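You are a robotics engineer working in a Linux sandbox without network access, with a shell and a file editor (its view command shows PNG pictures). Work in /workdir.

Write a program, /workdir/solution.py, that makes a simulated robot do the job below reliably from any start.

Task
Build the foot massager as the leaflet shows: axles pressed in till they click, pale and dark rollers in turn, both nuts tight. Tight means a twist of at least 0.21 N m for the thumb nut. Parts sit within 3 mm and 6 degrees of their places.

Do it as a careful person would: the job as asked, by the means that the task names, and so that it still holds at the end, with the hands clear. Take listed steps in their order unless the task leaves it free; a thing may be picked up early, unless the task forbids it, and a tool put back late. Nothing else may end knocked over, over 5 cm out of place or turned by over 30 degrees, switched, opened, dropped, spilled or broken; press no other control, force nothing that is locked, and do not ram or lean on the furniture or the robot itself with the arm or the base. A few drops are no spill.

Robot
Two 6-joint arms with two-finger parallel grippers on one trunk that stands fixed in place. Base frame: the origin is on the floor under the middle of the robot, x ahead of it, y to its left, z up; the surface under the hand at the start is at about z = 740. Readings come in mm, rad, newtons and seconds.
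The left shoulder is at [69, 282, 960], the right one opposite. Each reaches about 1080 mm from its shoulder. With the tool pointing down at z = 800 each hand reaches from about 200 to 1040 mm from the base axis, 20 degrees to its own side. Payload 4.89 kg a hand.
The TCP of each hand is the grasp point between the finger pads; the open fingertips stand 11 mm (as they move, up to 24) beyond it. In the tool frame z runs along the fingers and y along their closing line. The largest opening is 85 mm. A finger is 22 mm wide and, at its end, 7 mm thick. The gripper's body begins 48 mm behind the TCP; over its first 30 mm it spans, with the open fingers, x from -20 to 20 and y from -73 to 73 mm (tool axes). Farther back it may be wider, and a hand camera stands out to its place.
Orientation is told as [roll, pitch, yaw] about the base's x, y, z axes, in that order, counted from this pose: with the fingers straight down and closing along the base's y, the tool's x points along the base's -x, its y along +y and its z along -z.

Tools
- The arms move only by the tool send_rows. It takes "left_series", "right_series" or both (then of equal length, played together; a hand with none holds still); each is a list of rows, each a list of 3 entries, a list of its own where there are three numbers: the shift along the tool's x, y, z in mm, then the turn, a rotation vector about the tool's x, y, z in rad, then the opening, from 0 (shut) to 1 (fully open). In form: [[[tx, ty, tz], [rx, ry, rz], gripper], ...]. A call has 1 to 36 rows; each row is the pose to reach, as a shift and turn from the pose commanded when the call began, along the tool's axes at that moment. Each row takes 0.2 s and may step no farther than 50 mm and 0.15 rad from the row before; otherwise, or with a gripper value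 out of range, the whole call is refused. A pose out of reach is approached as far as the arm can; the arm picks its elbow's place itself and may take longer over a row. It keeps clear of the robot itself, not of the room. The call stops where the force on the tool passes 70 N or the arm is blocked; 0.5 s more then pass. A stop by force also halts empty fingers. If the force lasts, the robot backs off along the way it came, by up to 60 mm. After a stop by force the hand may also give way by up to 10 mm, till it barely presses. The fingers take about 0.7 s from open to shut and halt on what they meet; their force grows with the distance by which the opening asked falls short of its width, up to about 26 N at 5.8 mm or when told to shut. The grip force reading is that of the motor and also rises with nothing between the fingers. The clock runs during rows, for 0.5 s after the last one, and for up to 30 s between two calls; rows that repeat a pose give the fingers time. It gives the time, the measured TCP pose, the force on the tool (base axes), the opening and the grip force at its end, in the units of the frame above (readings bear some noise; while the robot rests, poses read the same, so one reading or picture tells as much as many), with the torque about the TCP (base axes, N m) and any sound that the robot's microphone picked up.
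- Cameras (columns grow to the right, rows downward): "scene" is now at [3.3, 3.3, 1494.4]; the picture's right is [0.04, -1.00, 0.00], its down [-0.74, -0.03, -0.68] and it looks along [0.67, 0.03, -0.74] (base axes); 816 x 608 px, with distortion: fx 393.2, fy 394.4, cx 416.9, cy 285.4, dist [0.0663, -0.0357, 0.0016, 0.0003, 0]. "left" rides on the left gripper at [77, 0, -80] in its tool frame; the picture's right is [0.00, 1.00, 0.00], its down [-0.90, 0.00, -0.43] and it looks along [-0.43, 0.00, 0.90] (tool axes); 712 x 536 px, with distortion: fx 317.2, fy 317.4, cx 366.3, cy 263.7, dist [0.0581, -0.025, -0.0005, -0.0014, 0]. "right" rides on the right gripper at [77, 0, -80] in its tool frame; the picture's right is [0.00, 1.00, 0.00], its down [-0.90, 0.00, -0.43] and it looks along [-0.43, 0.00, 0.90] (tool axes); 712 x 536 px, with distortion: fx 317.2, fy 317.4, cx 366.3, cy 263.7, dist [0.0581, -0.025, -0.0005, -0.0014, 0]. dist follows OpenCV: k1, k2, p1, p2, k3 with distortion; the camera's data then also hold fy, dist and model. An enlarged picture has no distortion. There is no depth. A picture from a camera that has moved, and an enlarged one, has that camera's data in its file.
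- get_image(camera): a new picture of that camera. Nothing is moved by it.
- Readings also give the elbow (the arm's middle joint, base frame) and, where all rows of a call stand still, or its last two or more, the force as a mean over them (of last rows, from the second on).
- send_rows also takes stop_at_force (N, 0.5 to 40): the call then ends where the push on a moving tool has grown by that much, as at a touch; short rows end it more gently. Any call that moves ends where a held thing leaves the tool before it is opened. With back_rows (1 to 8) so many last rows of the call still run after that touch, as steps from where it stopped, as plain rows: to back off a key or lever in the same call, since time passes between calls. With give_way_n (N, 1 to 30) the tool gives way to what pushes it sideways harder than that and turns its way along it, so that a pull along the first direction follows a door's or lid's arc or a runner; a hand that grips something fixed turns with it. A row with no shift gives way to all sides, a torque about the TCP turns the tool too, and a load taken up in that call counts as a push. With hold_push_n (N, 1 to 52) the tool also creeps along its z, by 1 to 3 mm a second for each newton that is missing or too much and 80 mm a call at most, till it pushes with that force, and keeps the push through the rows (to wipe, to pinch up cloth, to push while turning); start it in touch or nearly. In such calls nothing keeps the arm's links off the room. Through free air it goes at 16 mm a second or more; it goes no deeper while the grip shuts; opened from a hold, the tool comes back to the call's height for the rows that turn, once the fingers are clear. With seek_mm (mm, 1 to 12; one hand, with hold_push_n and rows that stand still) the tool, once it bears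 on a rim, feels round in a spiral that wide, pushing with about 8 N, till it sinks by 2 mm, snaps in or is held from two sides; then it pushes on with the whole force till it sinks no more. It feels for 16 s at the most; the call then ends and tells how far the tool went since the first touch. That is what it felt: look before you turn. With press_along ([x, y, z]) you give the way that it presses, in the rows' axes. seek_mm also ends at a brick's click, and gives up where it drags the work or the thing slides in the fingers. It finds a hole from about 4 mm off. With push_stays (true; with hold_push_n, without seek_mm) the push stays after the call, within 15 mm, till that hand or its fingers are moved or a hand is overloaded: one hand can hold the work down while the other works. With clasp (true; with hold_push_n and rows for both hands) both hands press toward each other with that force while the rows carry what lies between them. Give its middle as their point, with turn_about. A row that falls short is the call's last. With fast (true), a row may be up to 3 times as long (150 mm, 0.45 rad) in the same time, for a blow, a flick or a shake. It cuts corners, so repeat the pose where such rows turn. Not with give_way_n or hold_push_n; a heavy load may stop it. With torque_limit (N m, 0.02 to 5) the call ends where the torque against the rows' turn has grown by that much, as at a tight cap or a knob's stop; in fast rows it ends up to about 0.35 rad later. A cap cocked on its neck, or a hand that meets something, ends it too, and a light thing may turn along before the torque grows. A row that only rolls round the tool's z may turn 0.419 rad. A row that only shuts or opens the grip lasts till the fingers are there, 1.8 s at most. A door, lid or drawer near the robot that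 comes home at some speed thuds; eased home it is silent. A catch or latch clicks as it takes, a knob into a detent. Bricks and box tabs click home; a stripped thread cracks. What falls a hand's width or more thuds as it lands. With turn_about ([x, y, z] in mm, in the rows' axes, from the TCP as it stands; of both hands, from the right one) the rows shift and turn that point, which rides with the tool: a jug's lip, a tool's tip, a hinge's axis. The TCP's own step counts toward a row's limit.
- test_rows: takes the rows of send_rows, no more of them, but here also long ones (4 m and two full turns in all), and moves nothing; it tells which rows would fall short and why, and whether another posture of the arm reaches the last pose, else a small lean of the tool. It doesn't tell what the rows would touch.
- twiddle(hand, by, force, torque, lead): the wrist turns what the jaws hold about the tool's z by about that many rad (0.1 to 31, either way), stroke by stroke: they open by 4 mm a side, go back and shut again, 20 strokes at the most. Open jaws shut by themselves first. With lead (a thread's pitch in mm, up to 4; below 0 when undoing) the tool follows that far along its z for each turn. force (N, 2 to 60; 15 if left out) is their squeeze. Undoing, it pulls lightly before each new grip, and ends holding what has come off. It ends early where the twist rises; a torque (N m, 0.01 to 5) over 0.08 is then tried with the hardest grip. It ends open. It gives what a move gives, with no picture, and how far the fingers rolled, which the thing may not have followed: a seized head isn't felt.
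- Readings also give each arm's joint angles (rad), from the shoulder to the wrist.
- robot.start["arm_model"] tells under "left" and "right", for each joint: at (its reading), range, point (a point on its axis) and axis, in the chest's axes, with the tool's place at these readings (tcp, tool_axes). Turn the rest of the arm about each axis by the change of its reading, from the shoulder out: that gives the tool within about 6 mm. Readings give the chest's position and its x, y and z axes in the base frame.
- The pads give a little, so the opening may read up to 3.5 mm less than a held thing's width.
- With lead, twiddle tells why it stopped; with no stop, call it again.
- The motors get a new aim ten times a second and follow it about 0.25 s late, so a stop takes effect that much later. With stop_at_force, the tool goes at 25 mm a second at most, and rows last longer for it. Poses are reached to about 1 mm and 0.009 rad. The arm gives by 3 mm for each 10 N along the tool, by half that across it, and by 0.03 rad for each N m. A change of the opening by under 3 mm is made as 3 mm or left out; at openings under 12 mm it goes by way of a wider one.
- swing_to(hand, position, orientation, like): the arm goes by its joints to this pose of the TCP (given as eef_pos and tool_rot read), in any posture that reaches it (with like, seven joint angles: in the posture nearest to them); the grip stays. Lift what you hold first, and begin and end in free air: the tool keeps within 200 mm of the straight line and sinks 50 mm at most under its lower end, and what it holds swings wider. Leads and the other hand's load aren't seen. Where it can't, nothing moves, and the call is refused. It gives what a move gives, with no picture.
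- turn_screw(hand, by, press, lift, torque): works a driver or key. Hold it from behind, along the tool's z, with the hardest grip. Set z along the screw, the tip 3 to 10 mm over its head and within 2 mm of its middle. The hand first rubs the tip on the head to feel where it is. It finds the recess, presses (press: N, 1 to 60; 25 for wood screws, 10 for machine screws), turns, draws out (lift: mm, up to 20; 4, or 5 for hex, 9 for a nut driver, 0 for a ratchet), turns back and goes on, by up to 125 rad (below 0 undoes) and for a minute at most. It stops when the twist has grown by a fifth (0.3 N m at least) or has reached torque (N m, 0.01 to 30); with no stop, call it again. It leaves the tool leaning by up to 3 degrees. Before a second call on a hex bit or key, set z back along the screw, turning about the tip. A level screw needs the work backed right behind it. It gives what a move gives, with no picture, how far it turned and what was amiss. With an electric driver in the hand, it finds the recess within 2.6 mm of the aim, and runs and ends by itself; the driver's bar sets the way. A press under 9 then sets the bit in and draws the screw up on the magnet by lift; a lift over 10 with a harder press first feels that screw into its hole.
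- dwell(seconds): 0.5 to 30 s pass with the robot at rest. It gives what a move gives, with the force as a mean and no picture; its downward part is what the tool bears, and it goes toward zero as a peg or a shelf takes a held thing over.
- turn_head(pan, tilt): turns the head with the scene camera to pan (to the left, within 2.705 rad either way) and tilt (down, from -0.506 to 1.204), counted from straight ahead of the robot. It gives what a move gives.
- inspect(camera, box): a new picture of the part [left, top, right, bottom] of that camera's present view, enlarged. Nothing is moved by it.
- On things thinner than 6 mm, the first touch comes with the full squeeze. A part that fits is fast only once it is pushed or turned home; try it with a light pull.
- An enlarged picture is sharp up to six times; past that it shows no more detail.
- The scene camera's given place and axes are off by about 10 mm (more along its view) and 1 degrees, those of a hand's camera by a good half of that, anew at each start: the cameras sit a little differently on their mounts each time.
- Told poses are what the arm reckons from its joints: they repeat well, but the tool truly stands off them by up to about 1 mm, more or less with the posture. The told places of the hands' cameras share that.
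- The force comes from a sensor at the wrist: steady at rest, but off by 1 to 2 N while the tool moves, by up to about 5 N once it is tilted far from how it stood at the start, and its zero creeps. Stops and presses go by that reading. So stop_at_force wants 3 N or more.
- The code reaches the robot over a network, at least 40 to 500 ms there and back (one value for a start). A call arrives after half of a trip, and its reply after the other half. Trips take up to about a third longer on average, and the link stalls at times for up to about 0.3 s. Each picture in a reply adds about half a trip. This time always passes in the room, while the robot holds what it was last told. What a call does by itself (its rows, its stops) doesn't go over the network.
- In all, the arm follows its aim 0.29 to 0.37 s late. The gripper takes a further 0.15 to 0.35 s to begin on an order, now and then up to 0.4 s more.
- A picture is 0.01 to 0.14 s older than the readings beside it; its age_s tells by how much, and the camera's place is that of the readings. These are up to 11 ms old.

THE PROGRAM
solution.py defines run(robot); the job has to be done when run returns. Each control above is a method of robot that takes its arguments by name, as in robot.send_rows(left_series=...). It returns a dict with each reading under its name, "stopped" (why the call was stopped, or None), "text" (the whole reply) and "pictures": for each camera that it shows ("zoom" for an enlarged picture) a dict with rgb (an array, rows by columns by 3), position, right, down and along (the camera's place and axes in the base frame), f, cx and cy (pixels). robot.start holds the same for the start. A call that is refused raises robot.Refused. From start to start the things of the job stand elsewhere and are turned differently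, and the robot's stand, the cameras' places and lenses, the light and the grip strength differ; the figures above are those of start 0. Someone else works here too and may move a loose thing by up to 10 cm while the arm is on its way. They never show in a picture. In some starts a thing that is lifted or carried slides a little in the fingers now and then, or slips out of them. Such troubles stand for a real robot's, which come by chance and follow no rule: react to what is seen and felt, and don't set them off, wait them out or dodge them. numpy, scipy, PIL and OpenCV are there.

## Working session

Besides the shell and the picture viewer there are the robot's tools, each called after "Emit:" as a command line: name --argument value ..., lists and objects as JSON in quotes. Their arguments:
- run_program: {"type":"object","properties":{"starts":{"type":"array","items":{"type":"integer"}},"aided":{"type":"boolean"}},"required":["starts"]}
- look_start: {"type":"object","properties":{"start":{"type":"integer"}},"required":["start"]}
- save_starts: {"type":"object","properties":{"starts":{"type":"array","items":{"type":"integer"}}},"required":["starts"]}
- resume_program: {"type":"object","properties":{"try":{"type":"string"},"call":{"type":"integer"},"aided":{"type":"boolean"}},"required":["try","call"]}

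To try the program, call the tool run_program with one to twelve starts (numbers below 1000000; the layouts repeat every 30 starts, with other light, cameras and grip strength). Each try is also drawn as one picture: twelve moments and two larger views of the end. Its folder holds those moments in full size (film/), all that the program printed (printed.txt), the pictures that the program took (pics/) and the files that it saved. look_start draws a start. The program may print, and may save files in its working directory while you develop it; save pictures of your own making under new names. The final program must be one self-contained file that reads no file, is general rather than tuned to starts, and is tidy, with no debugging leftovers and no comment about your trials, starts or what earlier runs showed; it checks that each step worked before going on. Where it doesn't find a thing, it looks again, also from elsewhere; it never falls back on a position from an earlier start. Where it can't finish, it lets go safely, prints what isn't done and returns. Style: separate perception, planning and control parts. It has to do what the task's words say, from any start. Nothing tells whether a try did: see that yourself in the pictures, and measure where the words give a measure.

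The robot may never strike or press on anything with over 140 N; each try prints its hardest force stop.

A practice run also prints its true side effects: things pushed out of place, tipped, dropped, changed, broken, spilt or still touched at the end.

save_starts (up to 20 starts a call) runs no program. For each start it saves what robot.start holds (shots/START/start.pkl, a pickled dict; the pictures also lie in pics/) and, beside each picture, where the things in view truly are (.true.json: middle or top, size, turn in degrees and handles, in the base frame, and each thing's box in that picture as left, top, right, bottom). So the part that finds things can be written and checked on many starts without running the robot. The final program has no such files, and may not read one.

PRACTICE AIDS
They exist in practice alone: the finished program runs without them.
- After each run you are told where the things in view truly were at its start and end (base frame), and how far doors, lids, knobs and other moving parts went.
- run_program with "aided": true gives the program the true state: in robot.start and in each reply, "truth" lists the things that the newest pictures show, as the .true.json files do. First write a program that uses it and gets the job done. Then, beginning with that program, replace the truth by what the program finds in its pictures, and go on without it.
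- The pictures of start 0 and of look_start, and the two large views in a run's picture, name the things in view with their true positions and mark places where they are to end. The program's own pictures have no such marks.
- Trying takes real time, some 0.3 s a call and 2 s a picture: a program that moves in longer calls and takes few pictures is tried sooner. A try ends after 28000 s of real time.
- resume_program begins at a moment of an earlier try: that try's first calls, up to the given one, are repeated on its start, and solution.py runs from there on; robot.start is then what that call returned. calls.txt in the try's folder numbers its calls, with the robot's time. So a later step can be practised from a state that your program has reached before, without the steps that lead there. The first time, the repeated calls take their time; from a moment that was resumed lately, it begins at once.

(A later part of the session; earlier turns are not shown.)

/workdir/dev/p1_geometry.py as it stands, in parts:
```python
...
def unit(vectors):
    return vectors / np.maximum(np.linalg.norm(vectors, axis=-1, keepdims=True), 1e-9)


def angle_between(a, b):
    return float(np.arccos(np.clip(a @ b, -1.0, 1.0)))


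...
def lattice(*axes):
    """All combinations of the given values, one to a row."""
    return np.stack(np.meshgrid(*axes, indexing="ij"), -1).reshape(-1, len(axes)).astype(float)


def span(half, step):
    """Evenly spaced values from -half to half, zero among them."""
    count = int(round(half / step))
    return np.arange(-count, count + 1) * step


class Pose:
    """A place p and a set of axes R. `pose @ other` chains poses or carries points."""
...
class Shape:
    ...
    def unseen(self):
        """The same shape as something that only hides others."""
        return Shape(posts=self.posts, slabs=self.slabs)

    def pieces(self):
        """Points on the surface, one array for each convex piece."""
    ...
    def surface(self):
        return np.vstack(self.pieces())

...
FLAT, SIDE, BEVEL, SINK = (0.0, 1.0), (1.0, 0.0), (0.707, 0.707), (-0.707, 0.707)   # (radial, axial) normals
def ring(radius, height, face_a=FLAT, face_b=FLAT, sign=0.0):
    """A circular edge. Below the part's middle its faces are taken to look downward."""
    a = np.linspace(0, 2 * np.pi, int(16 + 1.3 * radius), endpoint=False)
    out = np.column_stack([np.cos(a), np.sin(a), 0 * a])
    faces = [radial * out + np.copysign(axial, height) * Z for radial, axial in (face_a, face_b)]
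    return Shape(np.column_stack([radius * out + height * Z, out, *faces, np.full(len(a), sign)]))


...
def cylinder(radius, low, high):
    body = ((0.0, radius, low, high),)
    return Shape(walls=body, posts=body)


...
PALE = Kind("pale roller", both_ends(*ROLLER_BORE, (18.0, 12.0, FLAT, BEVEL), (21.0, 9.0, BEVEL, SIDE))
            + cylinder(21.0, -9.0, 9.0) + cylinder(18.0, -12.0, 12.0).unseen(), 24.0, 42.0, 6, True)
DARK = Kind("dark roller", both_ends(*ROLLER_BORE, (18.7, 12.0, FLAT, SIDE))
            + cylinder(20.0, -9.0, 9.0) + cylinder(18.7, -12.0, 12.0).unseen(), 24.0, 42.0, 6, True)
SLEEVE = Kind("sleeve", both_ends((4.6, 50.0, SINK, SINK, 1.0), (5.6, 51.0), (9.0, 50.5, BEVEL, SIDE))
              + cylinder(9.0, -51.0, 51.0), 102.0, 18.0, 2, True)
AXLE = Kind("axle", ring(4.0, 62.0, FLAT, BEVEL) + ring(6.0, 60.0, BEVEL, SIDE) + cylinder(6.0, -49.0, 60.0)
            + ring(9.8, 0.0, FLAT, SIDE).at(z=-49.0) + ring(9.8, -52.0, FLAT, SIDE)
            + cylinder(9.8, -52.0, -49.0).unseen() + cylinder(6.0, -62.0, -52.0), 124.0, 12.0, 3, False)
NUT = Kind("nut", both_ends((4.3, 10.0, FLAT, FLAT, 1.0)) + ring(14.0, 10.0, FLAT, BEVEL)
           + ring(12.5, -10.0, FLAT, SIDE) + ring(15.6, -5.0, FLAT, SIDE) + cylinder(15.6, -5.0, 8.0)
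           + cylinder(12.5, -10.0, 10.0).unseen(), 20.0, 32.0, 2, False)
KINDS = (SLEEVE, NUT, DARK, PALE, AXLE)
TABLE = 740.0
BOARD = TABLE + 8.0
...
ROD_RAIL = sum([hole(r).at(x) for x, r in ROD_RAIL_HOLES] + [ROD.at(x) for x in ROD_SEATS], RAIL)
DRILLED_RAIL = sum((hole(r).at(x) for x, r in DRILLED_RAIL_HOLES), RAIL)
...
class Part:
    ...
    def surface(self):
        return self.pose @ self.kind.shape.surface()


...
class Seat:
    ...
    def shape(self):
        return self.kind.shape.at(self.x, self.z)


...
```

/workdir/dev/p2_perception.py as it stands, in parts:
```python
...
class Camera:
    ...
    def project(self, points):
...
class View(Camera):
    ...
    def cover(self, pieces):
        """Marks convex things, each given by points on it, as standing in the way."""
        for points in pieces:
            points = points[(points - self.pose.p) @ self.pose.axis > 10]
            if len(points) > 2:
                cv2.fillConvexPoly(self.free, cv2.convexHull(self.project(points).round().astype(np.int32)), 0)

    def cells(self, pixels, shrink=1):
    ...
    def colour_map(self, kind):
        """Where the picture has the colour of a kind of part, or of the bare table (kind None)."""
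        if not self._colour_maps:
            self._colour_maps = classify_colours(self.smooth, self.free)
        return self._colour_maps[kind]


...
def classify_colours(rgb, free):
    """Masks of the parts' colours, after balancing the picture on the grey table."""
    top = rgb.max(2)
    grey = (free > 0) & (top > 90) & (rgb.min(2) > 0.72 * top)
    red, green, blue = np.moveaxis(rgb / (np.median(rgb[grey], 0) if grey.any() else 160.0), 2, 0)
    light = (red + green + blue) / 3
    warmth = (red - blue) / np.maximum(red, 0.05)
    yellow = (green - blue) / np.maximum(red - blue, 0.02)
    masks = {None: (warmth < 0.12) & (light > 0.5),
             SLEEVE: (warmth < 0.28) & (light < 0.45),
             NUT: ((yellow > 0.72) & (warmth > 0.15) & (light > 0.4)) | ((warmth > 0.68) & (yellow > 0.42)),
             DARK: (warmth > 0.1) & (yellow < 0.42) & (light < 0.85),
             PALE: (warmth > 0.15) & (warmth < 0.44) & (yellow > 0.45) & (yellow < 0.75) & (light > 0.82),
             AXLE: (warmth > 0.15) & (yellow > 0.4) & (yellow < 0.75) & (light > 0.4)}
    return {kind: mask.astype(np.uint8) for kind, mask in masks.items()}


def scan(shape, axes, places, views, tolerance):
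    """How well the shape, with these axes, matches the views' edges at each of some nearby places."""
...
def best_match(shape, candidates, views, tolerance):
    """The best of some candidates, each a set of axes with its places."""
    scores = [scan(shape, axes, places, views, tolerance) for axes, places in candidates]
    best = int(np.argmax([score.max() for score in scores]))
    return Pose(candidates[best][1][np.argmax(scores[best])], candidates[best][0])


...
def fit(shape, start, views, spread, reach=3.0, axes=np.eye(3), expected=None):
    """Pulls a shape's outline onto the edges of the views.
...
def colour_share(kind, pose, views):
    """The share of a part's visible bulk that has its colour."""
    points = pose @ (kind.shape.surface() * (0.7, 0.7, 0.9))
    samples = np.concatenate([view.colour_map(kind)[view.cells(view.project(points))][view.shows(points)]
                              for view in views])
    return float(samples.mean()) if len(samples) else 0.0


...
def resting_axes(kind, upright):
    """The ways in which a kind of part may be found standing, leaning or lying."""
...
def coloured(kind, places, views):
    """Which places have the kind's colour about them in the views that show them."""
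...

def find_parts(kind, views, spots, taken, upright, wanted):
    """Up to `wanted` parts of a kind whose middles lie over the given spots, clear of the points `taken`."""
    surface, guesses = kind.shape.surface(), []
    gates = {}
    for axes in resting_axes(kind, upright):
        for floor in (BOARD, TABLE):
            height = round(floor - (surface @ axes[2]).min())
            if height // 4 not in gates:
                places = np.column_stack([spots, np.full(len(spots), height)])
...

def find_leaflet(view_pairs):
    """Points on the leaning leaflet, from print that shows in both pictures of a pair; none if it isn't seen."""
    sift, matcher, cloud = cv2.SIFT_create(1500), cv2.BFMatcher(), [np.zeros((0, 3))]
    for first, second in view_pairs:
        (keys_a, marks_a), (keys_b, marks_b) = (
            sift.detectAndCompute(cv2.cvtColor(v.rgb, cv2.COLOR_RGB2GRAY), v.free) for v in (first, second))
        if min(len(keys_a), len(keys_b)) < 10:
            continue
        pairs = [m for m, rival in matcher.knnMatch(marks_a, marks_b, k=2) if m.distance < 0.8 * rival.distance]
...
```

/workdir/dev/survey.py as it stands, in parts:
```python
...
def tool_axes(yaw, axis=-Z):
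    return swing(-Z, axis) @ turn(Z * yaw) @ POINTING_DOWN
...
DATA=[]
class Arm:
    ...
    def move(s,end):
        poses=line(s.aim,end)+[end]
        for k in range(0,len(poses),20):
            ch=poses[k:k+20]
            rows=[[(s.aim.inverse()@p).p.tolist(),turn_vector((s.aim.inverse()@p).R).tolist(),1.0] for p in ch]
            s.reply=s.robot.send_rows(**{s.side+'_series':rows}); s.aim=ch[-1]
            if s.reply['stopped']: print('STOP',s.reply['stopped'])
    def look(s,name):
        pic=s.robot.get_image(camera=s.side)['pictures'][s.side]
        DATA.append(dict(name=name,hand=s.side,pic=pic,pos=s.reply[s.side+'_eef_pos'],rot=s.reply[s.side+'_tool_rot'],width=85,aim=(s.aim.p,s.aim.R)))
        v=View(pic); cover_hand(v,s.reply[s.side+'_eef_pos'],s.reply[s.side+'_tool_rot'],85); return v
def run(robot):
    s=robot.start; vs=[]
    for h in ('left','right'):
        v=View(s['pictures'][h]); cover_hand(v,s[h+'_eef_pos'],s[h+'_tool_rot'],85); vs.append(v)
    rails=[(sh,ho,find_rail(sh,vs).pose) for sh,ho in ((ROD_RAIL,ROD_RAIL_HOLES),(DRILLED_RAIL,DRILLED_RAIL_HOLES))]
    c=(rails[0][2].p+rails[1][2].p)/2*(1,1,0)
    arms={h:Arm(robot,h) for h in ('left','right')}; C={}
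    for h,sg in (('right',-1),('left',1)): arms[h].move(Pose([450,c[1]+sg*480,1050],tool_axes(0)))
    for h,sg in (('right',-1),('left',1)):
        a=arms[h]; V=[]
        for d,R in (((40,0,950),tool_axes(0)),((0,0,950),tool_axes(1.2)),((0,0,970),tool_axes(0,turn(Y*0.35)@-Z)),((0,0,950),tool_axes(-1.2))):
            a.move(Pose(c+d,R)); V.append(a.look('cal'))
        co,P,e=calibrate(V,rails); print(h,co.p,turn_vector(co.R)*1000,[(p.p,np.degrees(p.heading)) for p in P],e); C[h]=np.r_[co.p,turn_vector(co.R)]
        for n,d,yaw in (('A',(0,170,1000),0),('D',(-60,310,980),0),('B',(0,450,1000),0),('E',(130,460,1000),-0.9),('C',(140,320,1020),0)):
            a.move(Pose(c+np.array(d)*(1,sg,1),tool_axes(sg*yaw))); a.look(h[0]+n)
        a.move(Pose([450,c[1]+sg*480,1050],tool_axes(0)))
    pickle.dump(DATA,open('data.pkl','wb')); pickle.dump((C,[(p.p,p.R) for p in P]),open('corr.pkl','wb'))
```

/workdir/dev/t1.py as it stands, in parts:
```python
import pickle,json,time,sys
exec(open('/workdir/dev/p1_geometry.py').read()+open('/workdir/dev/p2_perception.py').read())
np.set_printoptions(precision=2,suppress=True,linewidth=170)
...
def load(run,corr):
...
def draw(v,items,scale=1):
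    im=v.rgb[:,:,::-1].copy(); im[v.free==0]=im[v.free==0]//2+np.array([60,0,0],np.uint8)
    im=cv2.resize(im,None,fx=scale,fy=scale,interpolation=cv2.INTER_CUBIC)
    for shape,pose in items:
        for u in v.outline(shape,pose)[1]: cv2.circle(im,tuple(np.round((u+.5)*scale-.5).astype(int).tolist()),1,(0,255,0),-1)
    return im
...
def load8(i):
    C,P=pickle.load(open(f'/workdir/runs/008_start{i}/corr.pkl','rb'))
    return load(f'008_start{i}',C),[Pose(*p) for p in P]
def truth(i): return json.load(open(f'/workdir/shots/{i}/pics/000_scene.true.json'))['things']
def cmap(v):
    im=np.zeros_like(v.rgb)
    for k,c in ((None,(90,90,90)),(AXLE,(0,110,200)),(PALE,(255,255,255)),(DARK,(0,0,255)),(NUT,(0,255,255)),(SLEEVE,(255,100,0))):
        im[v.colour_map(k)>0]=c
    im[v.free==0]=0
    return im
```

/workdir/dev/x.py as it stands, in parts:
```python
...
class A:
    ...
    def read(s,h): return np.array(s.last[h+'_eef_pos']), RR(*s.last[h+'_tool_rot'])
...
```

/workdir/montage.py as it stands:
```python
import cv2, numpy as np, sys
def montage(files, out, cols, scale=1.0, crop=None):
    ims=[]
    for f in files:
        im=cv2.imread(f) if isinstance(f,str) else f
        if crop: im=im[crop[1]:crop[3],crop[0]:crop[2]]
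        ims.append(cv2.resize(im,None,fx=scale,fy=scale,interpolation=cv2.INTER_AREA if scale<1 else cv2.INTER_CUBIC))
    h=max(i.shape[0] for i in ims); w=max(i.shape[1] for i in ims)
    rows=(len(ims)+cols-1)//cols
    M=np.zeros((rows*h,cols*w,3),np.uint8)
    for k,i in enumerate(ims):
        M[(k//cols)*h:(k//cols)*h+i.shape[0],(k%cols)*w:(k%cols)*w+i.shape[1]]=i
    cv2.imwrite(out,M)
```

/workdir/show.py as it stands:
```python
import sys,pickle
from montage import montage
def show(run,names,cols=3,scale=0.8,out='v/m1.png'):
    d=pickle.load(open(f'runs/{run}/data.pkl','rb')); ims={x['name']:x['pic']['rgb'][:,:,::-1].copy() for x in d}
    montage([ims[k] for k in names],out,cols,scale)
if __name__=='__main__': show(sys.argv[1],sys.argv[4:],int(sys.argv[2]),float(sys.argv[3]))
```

View /workdir/v/m1.png

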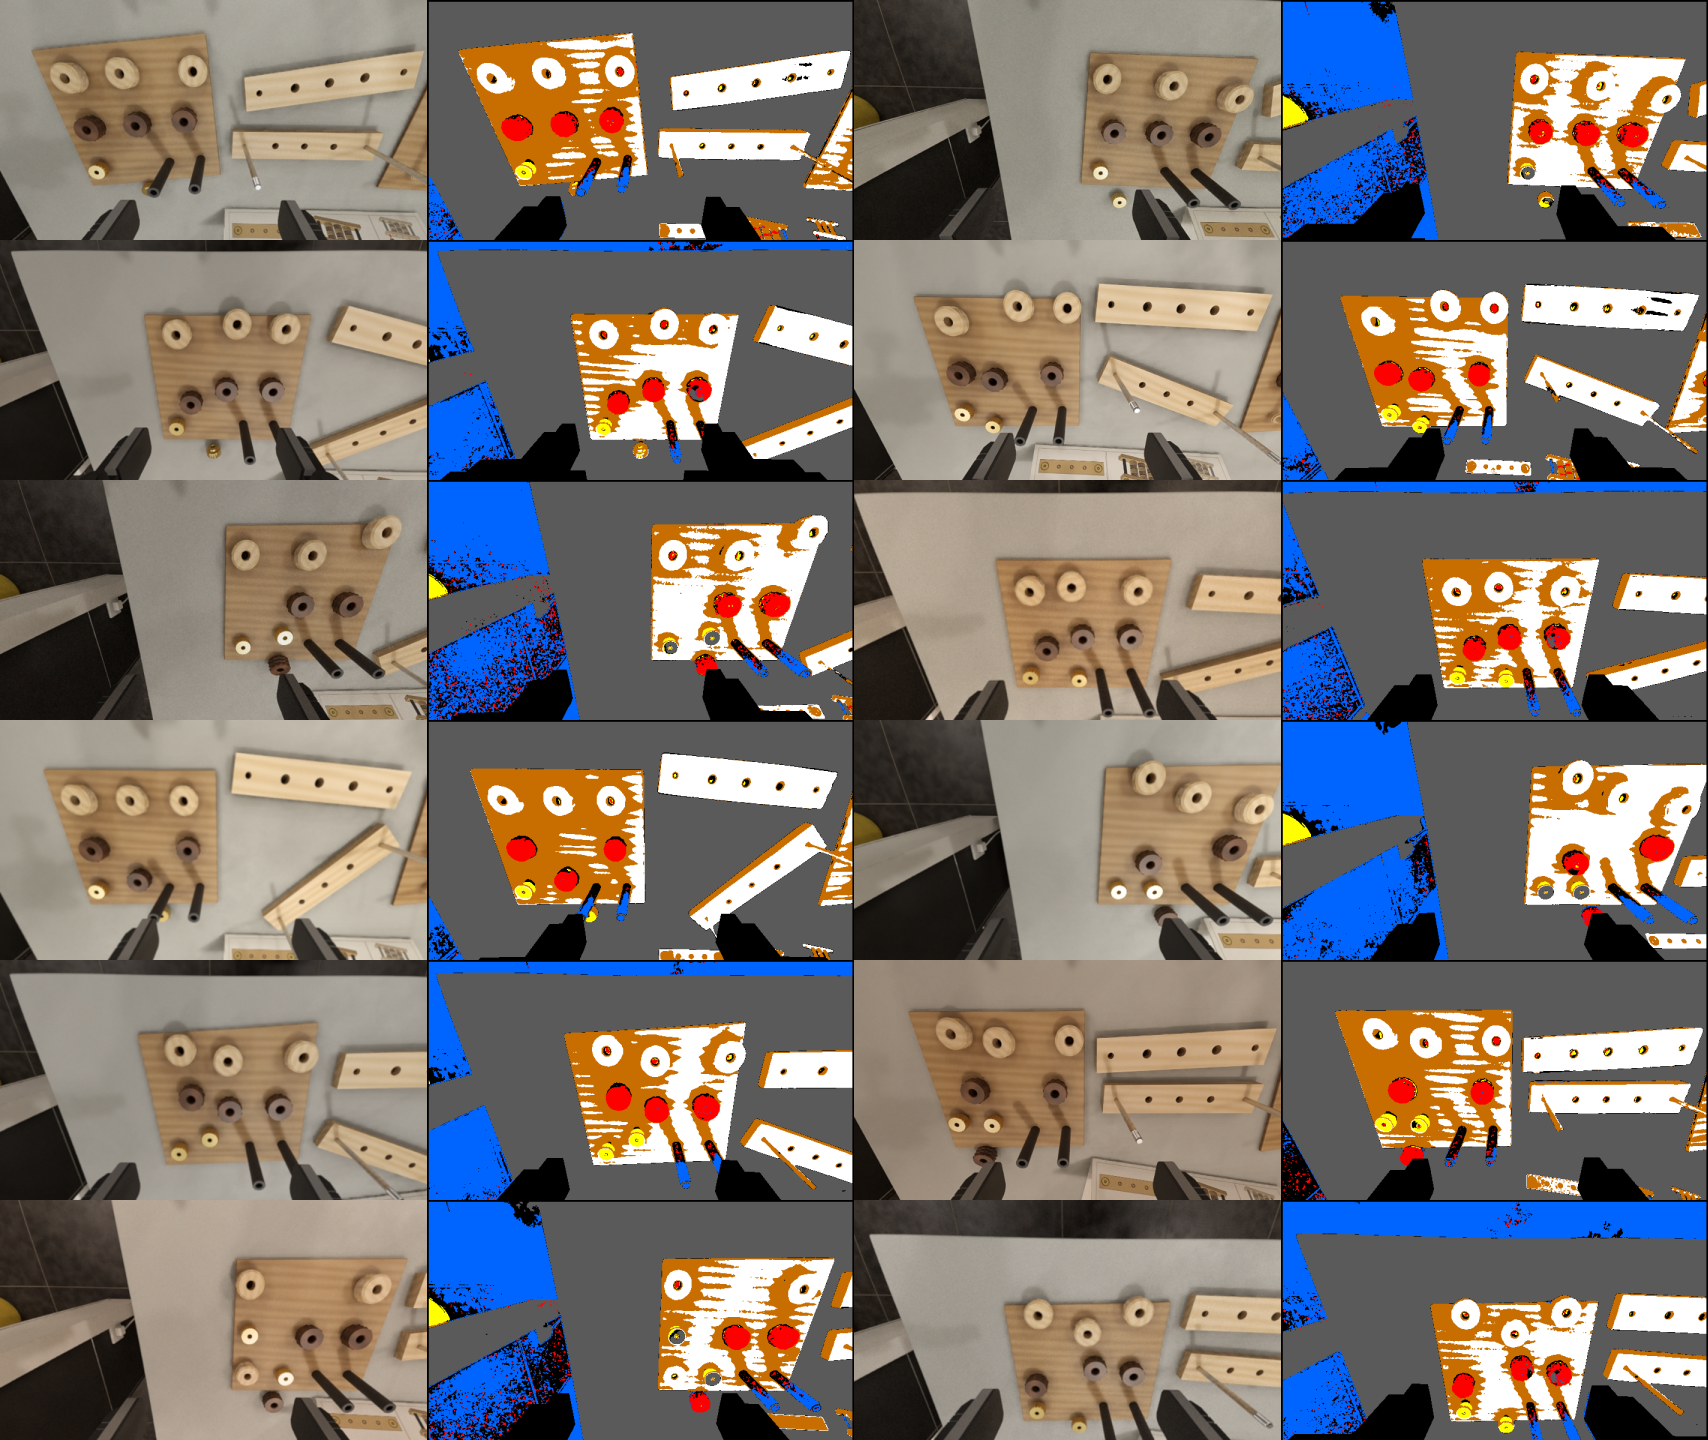

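```bash
cd /workdir; python3 - <<'E'
s=open('dev/p2_perception.py').read()
s=s.replace("SLEEVE: (warmth < 0.28) & (light < 0.45),","SLEEVE: light < 0.42,")
s=s.replace("NUT: ((yellow > 0.72) & (warmth > 0.15) & (light > 0.4)) | ((warmth > 0.68) & (yellow > 0.42)),",
"NUT: (((yellow > 0.72) & (warmth > 0.15) & (light > 0.4)) | ((warmth > 0.6) & (yellow > 0.42))\n                   | (rgb[..., 1] > 232)),")
open('dev/p2_perception.py','w').write(s)
E
cat > dev/t3.py <<'E'
exec(open('/workdir/dev/t1.py').read())
NAMES={'pale roller':PALE,'dark roller':DARK,'spacer sleeve':SLEEVE}
def go(i,sides='rl',show=False):
    V,P=load8(i); T=truth(i); c=(P[0].p+P[1].p)/2; ims=[]
    for s in sides:
        sg=1 if s=='l' else -1
        views=[V[s+n] for n in 'ABCE']
        for v in views: v.cover([P[0]@q for q in ROD_RAIL.pieces()])
        spots=lattice(np.arange(c[0]-170,c[0]+260,2.0),c[1]+sg*np.arange(100,520,2.0))
        taken=np.vstack([P[0]@ROD_RAIL.surface(),P[1]@DRILLED_RAIL.surface()]); items=[]
        for kind in KINDS:
            want={SLEEVE:(0,2),NUT:(0,2),AXLE:(3,0)}.get(kind,(3,3))[s=='r']
            if not want: continue
            t=time.time(); found=find_parts(kind,views,spots,taken,True,want); t1=time.time()-t; n1=len(found)
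            taken=np.vstack([taken]+[m.pose@kind.shape.surface() for m in found])
            if len(found)<want:
                more=find_parts(kind,views,spots,taken,False,want-len(found)); found+=more
                taken=np.vstack([taken]+[m.pose@kind.shape.surface() for m in more])
            o=[]
            for m in found:
                d=[np.linalg.norm(m.pose.p-x['centre']) for x in T if NAMES.get(x['name']) is kind]
                o.append(f"[{m.support:.2f} c{colour_share(kind,m.pose,views):.2f} t{np.degrees(angle_between(m.pose.axis,Z)):.0f} "+(f"e{min(d):.1f}" if d else str(m.pose.p.round()))+"]")
                items.append((kind.shape,m.pose))
            print(i,s,kind.name[:5],n1,len(found),'!!!' if len(found)<want else '',f'{t1:.1f}/{time.time()-t:.1f}s',*o)
        ims+=[draw(v,items)[:420] for v in views]
    if show: montage(ims,'v/m1.png',2,1.0)
if __name__=='__main__':
    for i in map(int,sys.argv[1:]): go(i,show=len(sys.argv)==2)
E
python3 dev/t3.py 0 2 4
```

```text
0 r sleev 2 2  1.1/1.1s [0.83 c0.92 t0 e1.3] [0.81 c0.94 t0 e1.0]
0 r nut 1 2  0.1/0.7s [0.84 c0.76 t2 [ 709. -365.  758.]] [0.84 c0.76 t2 [ 709. -365.  758.]]
0 r dark  3 3  0.2/0.2s [0.81 c0.97 t0 e0.7] [0.81 c0.99 t1 e1.0] [0.81 c0.99 t0 e1.0]
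0 r pale  3 3  0.6/0.6s [0.76 c0.83 t1 e0.9] [0.75 c0.90 t0 e1.0] [0.74 c0.88 t0 e0.7]
0 l dark  3 3  1.1/1.1s [0.85 c0.98 t0 e1.3] [0.84 c0.98 t0 e1.1] [0.83 c1.00 t0 e1.4]
0 l pale  3 3  0.3/0.3s [0.78 c0.75 t0 e1.0] [0.77 c0.83 t0 e0.6] [0.77 c0.90 t1 e0.8]
0 l axle 3 3  1.1/1.1s [0.86 c1.00 t0 [727. 394. 811.]] [0.81 c1.00 t0 [717. 235. 811.]] [0.80 c1.00 t0 [722. 315. 811.]]
2 r sleev 2 2  1.1/1.1s [0.84 c0.90 t0 e1.4] [0.83 c0.92 t0 e1.3]
2 r nut 1 2  0.1/1.1s [0.86 c0.69 t2 [ 760. -460.  759.]] [0.85 c0.70 t2 [ 760. -460.  759.]]
2 r dark  3 3  0.2/0.2s [0.82 c1.00 t0 e1.2] [0.80 c1.00 t0 e1.2] [0.78 c1.00 t0 e1.1]
2 r pale  3 3  0.5/0.5s [0.78 c0.82 t0 e1.4] [0.74 c0.89 t1 e1.4] [0.72 c0.87 t0 e1.5]
2 l dark  3 3  1.2/1.2s [0.80 c0.97 t1 e0.5] [0.78 c0.98 t1 e0.3] [0.78 c0.96 t0 e0.3]
2 l pale  3 3  0.5/0.5s [0.76 c0.82 t1 e0.5] [0.74 c0.89 t1 e0.5] [0.71 c0.79 t1 e0.5]
2 l axle 3 3  1.1/1.1s [0.79 c1.00 t0 [775. 236. 811.]] [0.78 c1.00 t0 [774. 316. 811.]] [0.70 c1.00 t0 [776. 156. 811.]]
4 r sleev 2 2  1.1/1.1s [0.88 c0.91 t0 e1.5] [0.86 c0.93 t0 e1.5]
4 r nut 2 2  0.1/0.1s [0.91 c0.77 t2 [ 692. -383.  758.]] [0.88 c0.62 t2 [ 712. -460.  758.]]
4 r dark  3 3  0.2/0.2s [0.84 c0.93 t21 e1.9] [0.83 c0.98 t0 e1.7] [0.80 c0.96 t1 e1.7]
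4 r pale  3 3  0.5/0.5s [0.77 c0.83 t0 e2.1] [0.77 c0.92 t1 e1.7] [0.74 c0.88 t0 e1.7]
4 l dark  3 3  1.1/1.1s [0.82 c0.98 t1 e1.0] [0.80 c0.96 t0 e1.0] [0.77 c0.99 t1 e1.5]
4 l pale  3 3  0.3/0.3s [0.75 c0.80 t0 e1.6] [0.73 c0.88 t0 e1.4] [0.72 c0.81 t0 e1.3]
4 l axle 3 3  1.2/1.2s [0.79 c1.00 t0 [697. 333. 810.]] [0.77 c0.94 t0 [711. 174. 810.]] [0.74 c0.98 t0 [704. 254. 811.]]
```

```bash
cd /workdir; python3 - <<'E'
s=open('dev/p2_perception.py').read()
a=s.index("def find_parts("); b=s.index("def find_leaflet(")
new='''def guess_parts(kind, views, spots, upright, wanted):
    """Rough poses at which the views look most like that kind of part, with its middle over one of the spots."""
    surface, gates, guesses = kind.shape.surface(), {}, []
    for axes in resting_axes(kind, upright):
        for floor in (BOARD, TABLE):
            height = floor - (surface @ axes[2]).min()
            level = round(height / 4)
            if level not in gates:
                gates[level] = spots[coloured(kind, np.insert(spots, 2, height, axis=1), views)]
            tiles = (gates[level] // 160) @ (100, 1)
            for tile in np.unique(tiles):
                places = np.insert(gates[level][tiles == tile], 2, height, axis=1)
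                scores = scan(kind.shape, axes, places, views, 2.0)
                for _ in range(wanted):
                    best = int(np.argmax(scores))
                    guesses.append((scores[best], Pose(places[best], axes)))
                    scores[np.linalg.norm(places - places[best], axis=1) < kind.width] = 0.0
    return [pose for score, pose in sorted(guesses, key=lambda guess: -guess[0]) if score > 0.15][:8 + 6 * wanted]


def find_parts(views, spots, wanted):
    """The loose parts over the given spots, at most `wanted[kind]` of a kind. What is found is masked in the views."""
    parts = []
    for upright in (True, False):
        for kind in KINDS:
            left = wanted[kind] - sum(part.kind is kind for part in parts)
            if left <= 0:
                continue
            tilt = 0.03 if kind.slender else 0.2
            matches = [fit(kind.shape, guess, views, (5, 5, 5, tilt, tilt, tilt))
                       for guess in guess_parts(kind, views, spots, upright, left)]
            for match in sorted(matches, key=lambda m: -m.support):
                if left and match.seen > 0.6:
                    share = colour_share(kind, match.pose, views)
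                    apart = all(np.linalg.norm(match.pose.p - part.pose.p) > 14 for part in parts)
                    if apart and share > 0.4: DBG.append((kind,upright,match,share))
                    if match.support > 0.6 and share > 0.4 and apart:
                        parts.append(Part(kind, match.pose)); parts[-1].m=(match,share,upright)
                        left -= 1
                        for view in views:
                            view.cover(match.pose @ piece for piece in kind.shape.pieces())
    return parts

DBG=[]
'''
s=s[:a]+new+'\n'+s[b:]
s=s.replace('''                cv2.fillConvexPoly(self.free, cv2.convexHull(self.project(points).round().astype(np.int32)), 0)
''','''                hull = cv2.convexHull(self.project(points).round().astype(np.int32))
                cv2.fillConvexPoly(self.free, hull, 0)
                cv2.polylines(self.free, [hull], True, 0, 3)
''')
open('dev/p2_perception.py','w').write(s)
E
cat > dev/t3.py <<'E'
exec(open('/workdir/dev/t1.py').read())
NAMES={'pale roller':PALE,'dark roller':DARK,'spacer sleeve':SLEEVE}
def go(i,sides='rl',show=False):
    V,P=load8(i); T=truth(i); c=(P[0].p+P[1].p)/2; ims=[]
    for s in sides:
        sg=1 if s=='l' else -1
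        views=[V[s+n] for n in 'ABCE']
        for v in views: v.colour_map(None); v.cover([P[0]@q for q in ROD_RAIL.pieces()]+[P[1]@q for q in DRILLED_RAIL.pieces()])
        spots=lattice(np.arange(c[0]-170,c[0]+260,2.0),c[1]+sg*np.arange(0,520,2.0))
        t=time.time(); DBG.clear(); parts=find_parts(views,spots,{k:k.count for k in KINDS}); o=[]
        for kind in KINDS:
            want={SLEEVE:(0,2),NUT:(0,2),AXLE:(3,0)}.get(kind,(3,3))[s=='r']
            F=[p for p in parts if p.kind is kind]
            rej=max([m.support for k,u,m,c_ in DBG if k is kind and not any(p.m[0] is m for p in F)]+[0])
            o.append(f"{kind.name[:4]} {len(F)}{'!!!' if len(F)!=want else ''} min{min([p.m[0].support for p in F]+[1]):.2f} rej{rej:.2f}")
            for p in F:
                d=[np.linalg.norm(p.pose.p-x['centre']) for x in T if NAMES.get(x['name']) is kind]
                tl=np.degrees(angle_between(p.pose.axis,Z))
                if tl>5 or (d and min(d)>3) or len(F)>want: o.append(f"[{p.m[0].support:.2f} c{p.m[1]:.2f} t{tl:.0f} {p.pose.p.round()}]")
        print(i,s,f'{time.time()-t:.0f}s',*o)
        ims+=[draw(v,[(p.kind.shape,p.pose) for p in parts])[:420] for v in views]
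    if show: montage(ims,'v/m1.png',2,1.0)
if __name__=='__main__':
    for i in map(int,sys.argv[1:]): go(i,show=len(sys.argv)==2)
E
(python3 dev/t3.py 0 1 2 3 4 5 > /tmp/a.txt &  python3 dev/t3.py 6 7 8 9 10 11 > /tmp/b.txt; wait); cat /tmp/a.txt /tmp/b.txt
```

```text
0 r 67s slee 2 min0.81 rej0.00 nut 1!!! min0.84 rej0.34 dark 3 min0.81 rej0.00 pale 3 min0.74 rej0.37 axle 0 min1.00 rej0.45
0 l 7s slee 0 min1.00 rej0.00 nut 0 min1.00 rej0.00 dark 3 min0.83 rej0.00 pale 3 min0.77 rej0.00 axle 3 min0.81 rej0.00
1 r 71s slee 2 min0.88 rej0.00 nut 2 min0.90 rej0.00 dark 3 min0.81 rej0.00 pale 3 min0.76 rej0.43 axle 0 min1.00 rej0.51
1 l 8s slee 0 min1.00 rej0.00 nut 0 min1.00 rej0.00 dark 3 min0.81 rej0.00 pale 3 min0.75 rej0.27 axle 3 min0.77 rej0.00
2 r 74s slee 2 min0.83 rej0.00 nut 1!!! min0.86 rej0.49 dark 3 min0.78 rej0.00 pale 3 min0.72 rej0.40 axle 0 min1.00 rej0.44
2 l 9s slee 0 min1.00 rej0.00 nut 0 min1.00 rej0.00 dark 3 min0.78 rej0.00 pale 3 min0.71 rej0.32 axle 3 min0.72 rej0.00
3 r 79s slee 2 min0.87 rej0.00 nut 2 min0.90 rej0.00 dark 3 min0.80 rej0.00 pale 3 min0.76 rej0.41 axle 0 min1.00 rej0.57
3 l 5s slee 0 min1.00 rej0.00 nut 0 min1.00 rej0.00 dark 3 min0.78 rej0.00 pale 3 min0.70 rej0.00 axle 3 min0.68 rej0.00
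4 r 63s slee 2 min0.87 rej0.00 nut 2 min0.88 rej0.00 dark 3 min0.80 rej0.00 [0.87 c0.97 t21 [ 757. -384.  758.]] pale 3 min0.74 rej0.46 axle 0 min1.00 rej0.49
4 l 6s slee 0 min1.00 rej0.00 nut 0 min1.00 rej0.00 dark 3 min0.77 rej0.00 pale 3 min0.72 rej0.00 axle 3 min0.73 rej0.00
5 r 63s slee 2 min0.79 rej0.00 nut 2 min0.74 rej0.00 dark 3 min0.73 rej0.00 pale 3 min0.64 rej0.40 axle 0 min1.00 rej0.51
5 l 5s slee 0 min1.00 rej0.00 nut 0 min1.00 rej0.00 dark 3 min0.78 rej0.00 pale 3 min0.73 rej0.00 axle 3 min0.73 rej0.00
6 r 56s slee 2 min0.80 rej0.00 nut 2 min0.67 rej0.00 [0.75 c0.75 t6 [ 822. -300.  751.]] dark 3 min0.67 rej0.00 pale 3 min0.67 rej0.36 axle 0 min1.00 rej0.42
6 l 6s slee 0 min1.00 rej0.00 nut 0 min1.00 rej0.00 dark 3 min0.81 rej0.00 pale 3 min0.73 rej0.00 axle 3 min0.79 rej0.00
7 r 77s slee 2 min0.82 rej0.00 nut 2 min0.85 rej0.00 dark 3 min0.78 rej0.00 pale 3 min0.72 rej0.38 axle 0 min1.00 rej0.45
7 l 7s slee 0 min1.00 rej0.00 nut 0 min1.00 rej0.00 dark 3 min0.78 rej0.00 pale 3 min0.72 rej0.00 axle 3 min0.73 rej0.00
8 r 63s slee 2 min0.79 rej0.00 nut 2 min0.79 rej0.00 dark 3 min0.73 rej0.00 pale 3 min0.69 rej0.35 axle 0 min1.00 rej0.49
8 l 6s slee 0 min1.00 rej0.00 nut 0 min1.00 rej0.00 dark 3 min0.76 rej0.00 pale 3 min0.72 rej0.00 axle 3 min0.74 rej0.00
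9 r 70s slee 2 min0.88 rej0.00 nut 2 min0.90 rej0.00 dark 3 min0.81 rej0.00 [0.87 c0.99 t14 [ 766. -333.  757.]] pale 3 min0.77 rej0.41 axle 0 min1.00 rej0.49
9 l 5s slee 0 min1.00 rej0.00 nut 0 min1.00 rej0.00 dark 3 min0.76 rej0.00 pale 3 min0.72 rej0.00 axle 3 min0.74 rej0.00
10 r 69s slee 2 min0.83 rej0.00 nut 2 min0.82 rej0.00 dark 3 min0.80 rej0.00 pale 3 min0.69 rej0.32 axle 0 min1.00 rej0.51
10 l 6s slee 0 min1.00 rej0.00 nut 0 min1.00 rej0.00 dark 3 min0.75 rej0.00 pale 3 min0.70 rej0.00 axle 3 min0.68 rej0.00
11 r 70s slee 2 min0.80 rej0.00 nut 2 min0.81 rej0.00 dark 3 min0.75 rej0.00 pale 3 min0.72 rej0.27 axle 0 min1.00 rej0.55
11 l 8s slee 0 min1.00 rej0.35 nut 0 min1.00 rej0.00 dark 3 min0.72 rej0.00 pale 3 min0.62 rej0.00 axle 3 min0.77 rej0.00
```

```bash
cd /workdir; cat > solution.py <<'E'
import pickle
src=open('/workdir/dev/survey.py').read(); exec(src[:src.index('def run(')])
def run(robot):
    a=Arm(robot,'right')
    def zoom(name,P,half):
        v=a.look(name); u=v.project(P)
        box=[int(u[0]-half),int(u[1]-half*.75),int(u[0]+half),int(u[1]+half*.75)]
        pic=robot.inspect(camera='right',box=box)['pictures']['zoom']
        DATA.append(dict(DATA[-1],name=name+'z',pic=pic))
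    N=np.array([709,-365,758.]); M=np.array([757,-277,755.])
    a.move(Pose([700,-480,950],tool_axes(0)))
    ax=unit(np.array([0,1,-0.55])); R=tool_axes(np.pi/2,ax)
    # camera under the tool: looks along the table at the nut
    R=tool_axes(np.pi/2,unit(np.array([0,1,-1.1])))
    a.move(Pose([709,-420,900],R)); a.move(Pose([709,-420,815],R)); zoom('side',N,70)
    a.move(Pose([709,-420,900],R)); a.move(Pose([757,-320,930],tool_axes(np.pi/2))); a.move(Pose([770,-300,880],tool_axes(np.pi/2))); zoom('tilt1',M,60)
    a.move(Pose([770,-300,930],tool_axes(np.pi/2))); a.move(Pose([770,-290,930],tool_axes(0))); a.move(Pose([770,-290,880],tool_axes(0))); zoom('tilt2',M,60)
    a.move(Pose([760,-300,930],tool_axes(0))); a.move(Pose([760,-300,930],tool_axes(2.6))); a.move(Pose([760,-300,880],tool_axes(2.6))); zoom('tilt3',M,60)
    pickle.dump(DATA,open('data.pkl','wb'))
E
```

```text
(no output)
```

Emit:
run_program --starts '[0]'

```text
start 0: the program ran to its end; ended at 29 s after 21 calls; force stops 0; side effects: none; picture: runs/009_start0/film.png
truly, at the start (base frame, mm): rod rail middle [659.0, 13.0, 816.0], turned -91.0 degrees; pale roller middle [548.0, 428.0, 760.0], turned -105.0 degrees; dark roller middle [612.0, -199.0, 760.0], turned -84.0 degrees; pale roller middle [538.0, -180.0, 760.0], turned -146.0 degrees; dark roller middle [655.0, 407.0, 760.0], turned 12.0 degrees; pale roller middle [565.0, 325.0, 760.0], turned -94.0 degrees; dark roller middle [620.0, -278.0, 760.0], turned -84.0 degrees; pale roller middle [542.0, -286.0, 760.0], turned -84.0 degrees; dark roller middle [666.0, 330.0, 760.0], turned -99.0 degrees; pale roller middle [560.0, 245.0, 760.0], turned -94.0 degrees; dark roller middle [628.0, -358.0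, 760.0], turned -84.0 degrees; pale roller middle [550.0, -366.0, 760.0], turned -84.0 degrees; dark roller middle [634.0, 256.0, 760.0], turned 5.0 degrees; spacer sleeve middle [690.0, -176.0, 799.0], turned -84.0 degrees; spacer sleeve middle [696.0, -236.0, 799.0], turned -84.0 degrees; drilled rail middle [554.0, 30.0, 749.0], turned -82.0 degrees
truly, at the end (base frame, mm): rod rail middle [659.0, 13.0, 816.0], turned -91.0 degrees; pale roller middle [548.0, 428.0, 760.0], turned -105.0 degrees; dark roller middle [612.0, -199.0, 760.0], turned -84.0 degrees; pale roller middle [538.0, -180.0, 760.0], turned -146.0 degrees; dark roller middle [655.0, 407.0, 760.0], turned 12.0 degrees; pale roller middle [565.0, 325.0, 760.0], turned -94.0 degrees; dark roller middle [620.0, -278.0, 760.0], turned -84.0 degrees; pale roller middle [542.0, -286.0, 760.0], turned -84.0 degrees; dark roller middle [666.0, 330.0, 760.0], turned -99.0 degrees; pale roller middle [560.0, 245.0, 760.0], turned -94.0 degrees; dark roller middle [628.0, -358.0, 760.0], turned -84.0 degrees; pale roller middle [550.0, -366.0, 760.0], turned -84.0 degrees; dark roller middle [634.0, 256.0, 760.0], turned 5.0 degrees; spacer sleeve middle [690.0, -176.0, 799.0], turned -84.0 degrees; spacer sleeve middle [696.0, -236.0, 799.0], turned -84.0 degrees; drilled rail middle [554.0, 30.0, 749.0], turned -82.0 degrees
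```

```bash
cd /workdir; python3 show.py 009_start0 2 0.9 sidez tilt1z tilt2z tilt3z
```

```text
(no output)
```

View /workdir/v/m1.png

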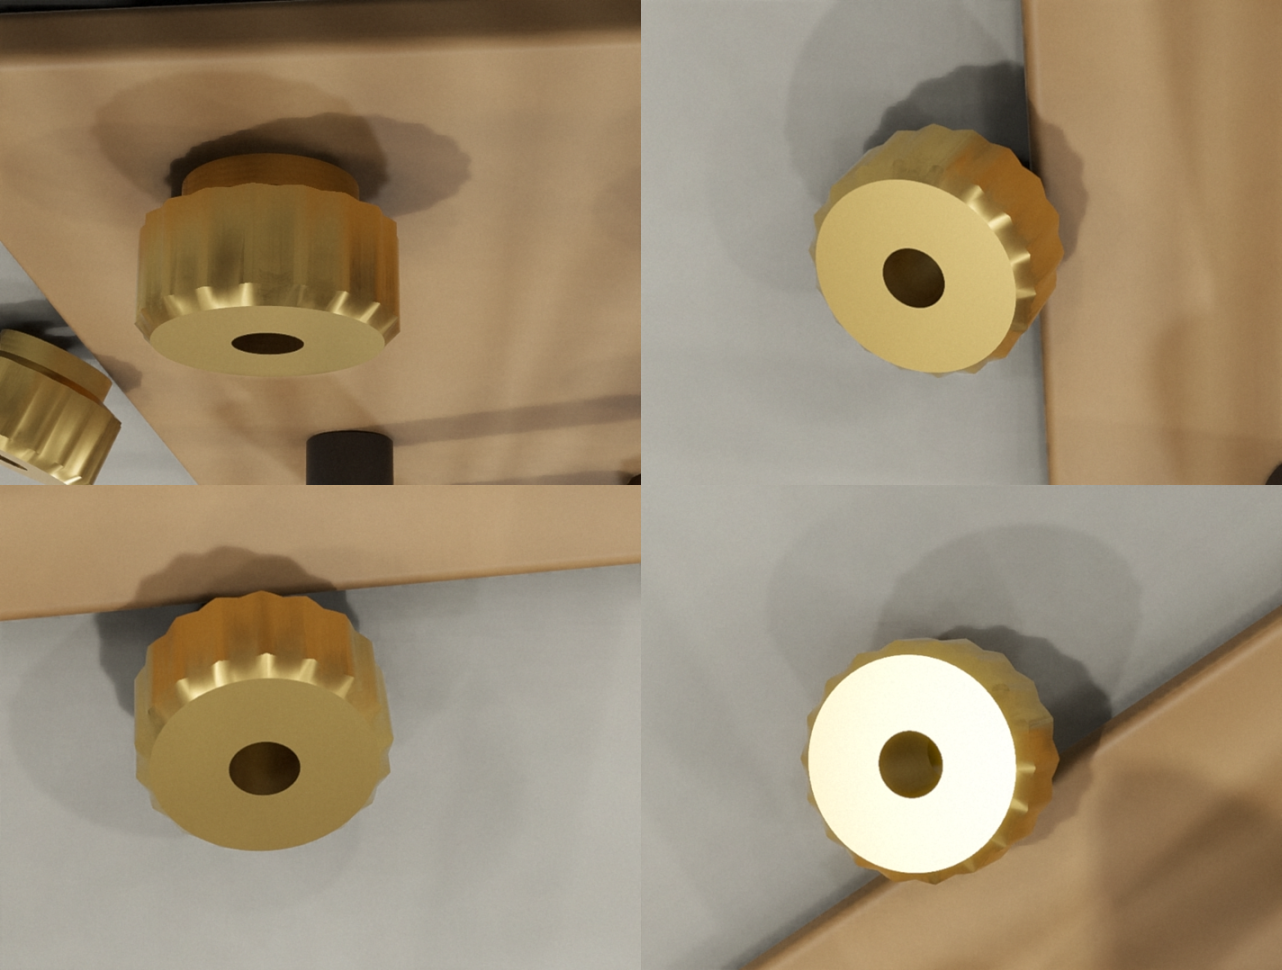

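```bash
cd /workdir; cat > /tmp/n.py <<'E'
exec(open('/workdir/dev/t1.py').read())
C,_=pickle.load(open('runs/008_start0/corr.pkl','rb'))
V=load('009_start0',C)
for v in V.values(): v.free[3:-3,3:-3]=1
top=ring(4.3,10.0,sign=1.)+ring(14.0,10.0,FLAT,BEVEL)
vs=[V[k] for k in ('tilt1z','tilt2z','tilt3z')]
c=[(R,np.array([757,-277,755.])+lattice(span(6,1),span(6,1),span(6,1))) for R in resting_axes(NUT,False) if R[2,2]>0.5]
p=best_match(top,c,vs,1.5); m=fit(top,p,vs,(5,5,5,.3,.3,.3)); m=fit(top,m.pose,vs,(5,5,5,.3,.3,.3),1.0); print(m.pose.p,m.pose.axis,np.degrees(angle_between(m.pose.axis,Z)),m.support)
m2=fit(top,Pose([709,-365,758.]),[V['sidez']],(5,5,.1,.01,.01,.3)); print(m2.pose.p,m2.support)
sh=NUT.shape
montage([draw(V['sidez'],[(sh,m2.pose)])]+[draw(v,[(sh,m.pose)]) for v in vs],'v/m1.png',2,0.9)
print(fit(sh,m.pose,vs,(5,5,5,.3,.3,.3),1.0).support)
E
python3 /tmp/n.py
```

```text
[ 753.51 -278.36  753.28] [0.36 0.02 0.93] 21.311171992662647 0.8389974236488342
[ 708.35 -363.55  758.02] 0.9006236791610718
0.7925234436988831
```

View /workdir/v/m1.png

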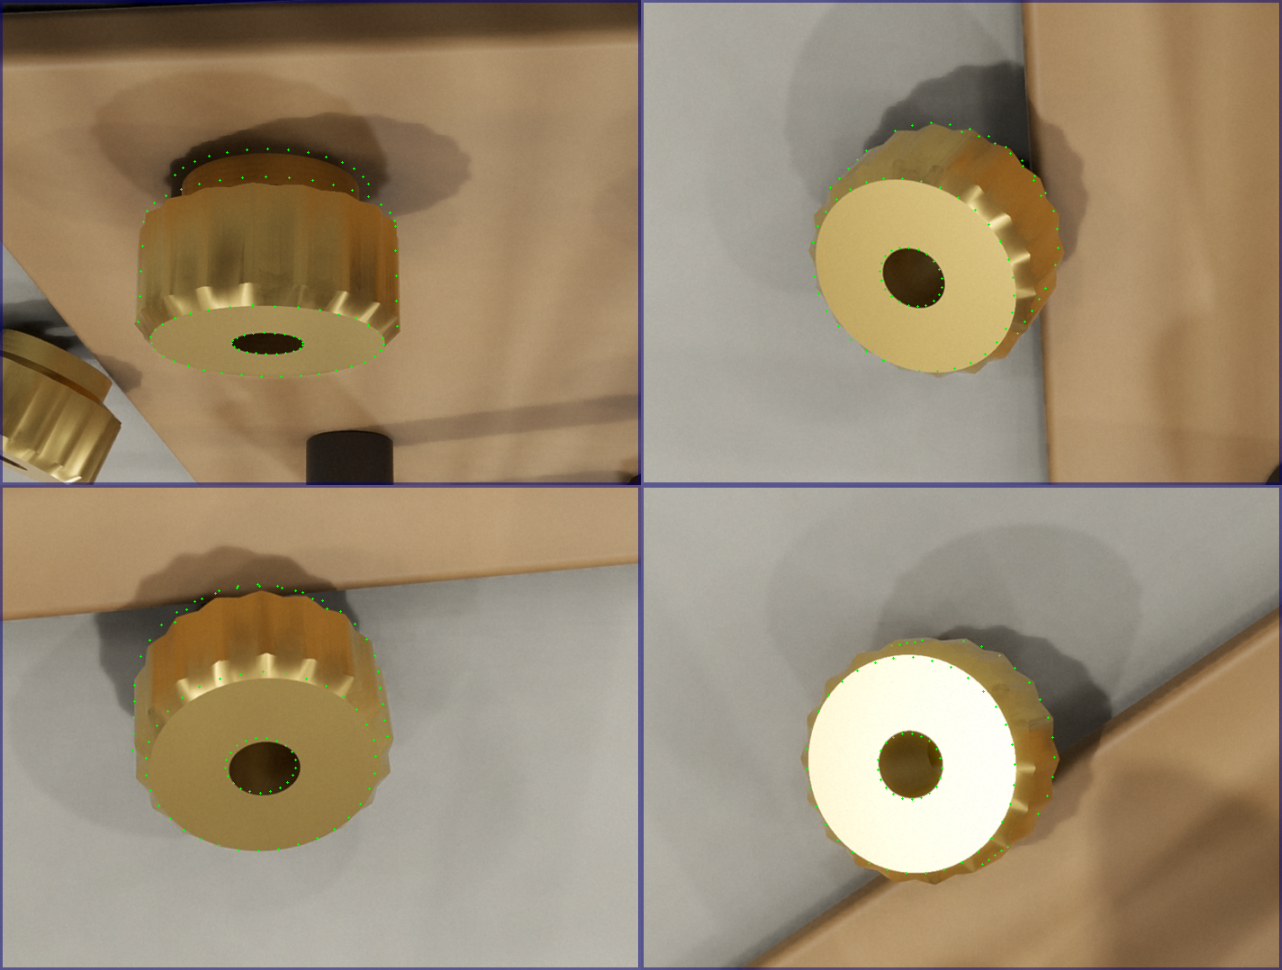

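```bash
cd /workdir; python3 - <<'E'
s=open('dev/p1_geometry.py').read()
s=s.replace('''           + ring(12.5, -10.0, FLAT, SIDE) + ring(15.6, -5.0, FLAT, SIDE) + cylinder(15.6, -5.0, 8.0)
           + cylinder(12.5, -10.0, 10.0).unseen(), 20.0, 32.0, 2, False)''','''           + ring(11.0, -10.0, FLAT, SIDE) + ring(15.6, -4.0, FLAT, SIDE) + cylinder(15.8, -4.0, 8.0)
           + cylinder(11.0, -10.0, 10.0).unseen(), 20.0, 32.0, 2, False)''')
open('dev/p1_geometry.py','w').write(s)
E
cat > /tmp/n.py <<'E'
exec(open('/workdir/dev/t1.py').read())
ims=[]
for i,p in ((0,[753.5,-278.4,753.3]),(2,[803,-375,753.3])):
    V,P=load8(i); vs=[V['r'+n] for n in 'ABCE']
    c=[(R,np.array(p)+lattice(span(20,2),span(20,2),[0])) for R in resting_axes(NUT,False) if R[2,2]>0.8]
    g=best_match(NUT.shape,c,vs,2); m=fit(NUT.shape,g,vs,(5,5,5,.2,.2,.2)); print(g.p,g.axis,m.pose.p,m.pose.axis,m.support,m.seen,colour_share(NUT,m.pose,vs),coloured(NUT,m.pose.p[None],vs),scan(NUT.shape,g.R,g.p[None],vs,2))
    for im in (lambda v:draw(v,[(NUT.shape,m.pose)],4),lambda v:cv2.resize(cmap(v),None,fx=4,fy=4,interpolation=0)):
      for v in vs:
        u=(v.project(m.pose.p)*4).astype(int); ims.append(im(v)[u[1]-120:u[1]+120,u[0]-160:u[0]+160])
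montage(ims,'v/m1.png',4,1)
E
python3 /tmp/n.py
```

```text
[ 753.5 -278.4  753.3] [0.37 0.   0.93] [ 753.11 -278.61  753.3 ] [0.42 0.05 0.91] 0.7683338522911072 1.0 0.25572519083969464 [False] [0.5]
[ 821.  -391.   753.3] [0.26 0.26 0.93] [ 824.28 -389.88  753.75] [0.12 0.2  0.97] 0.5272423028945923 1.0 0.3741339491916859 [ True] [0.34]
```

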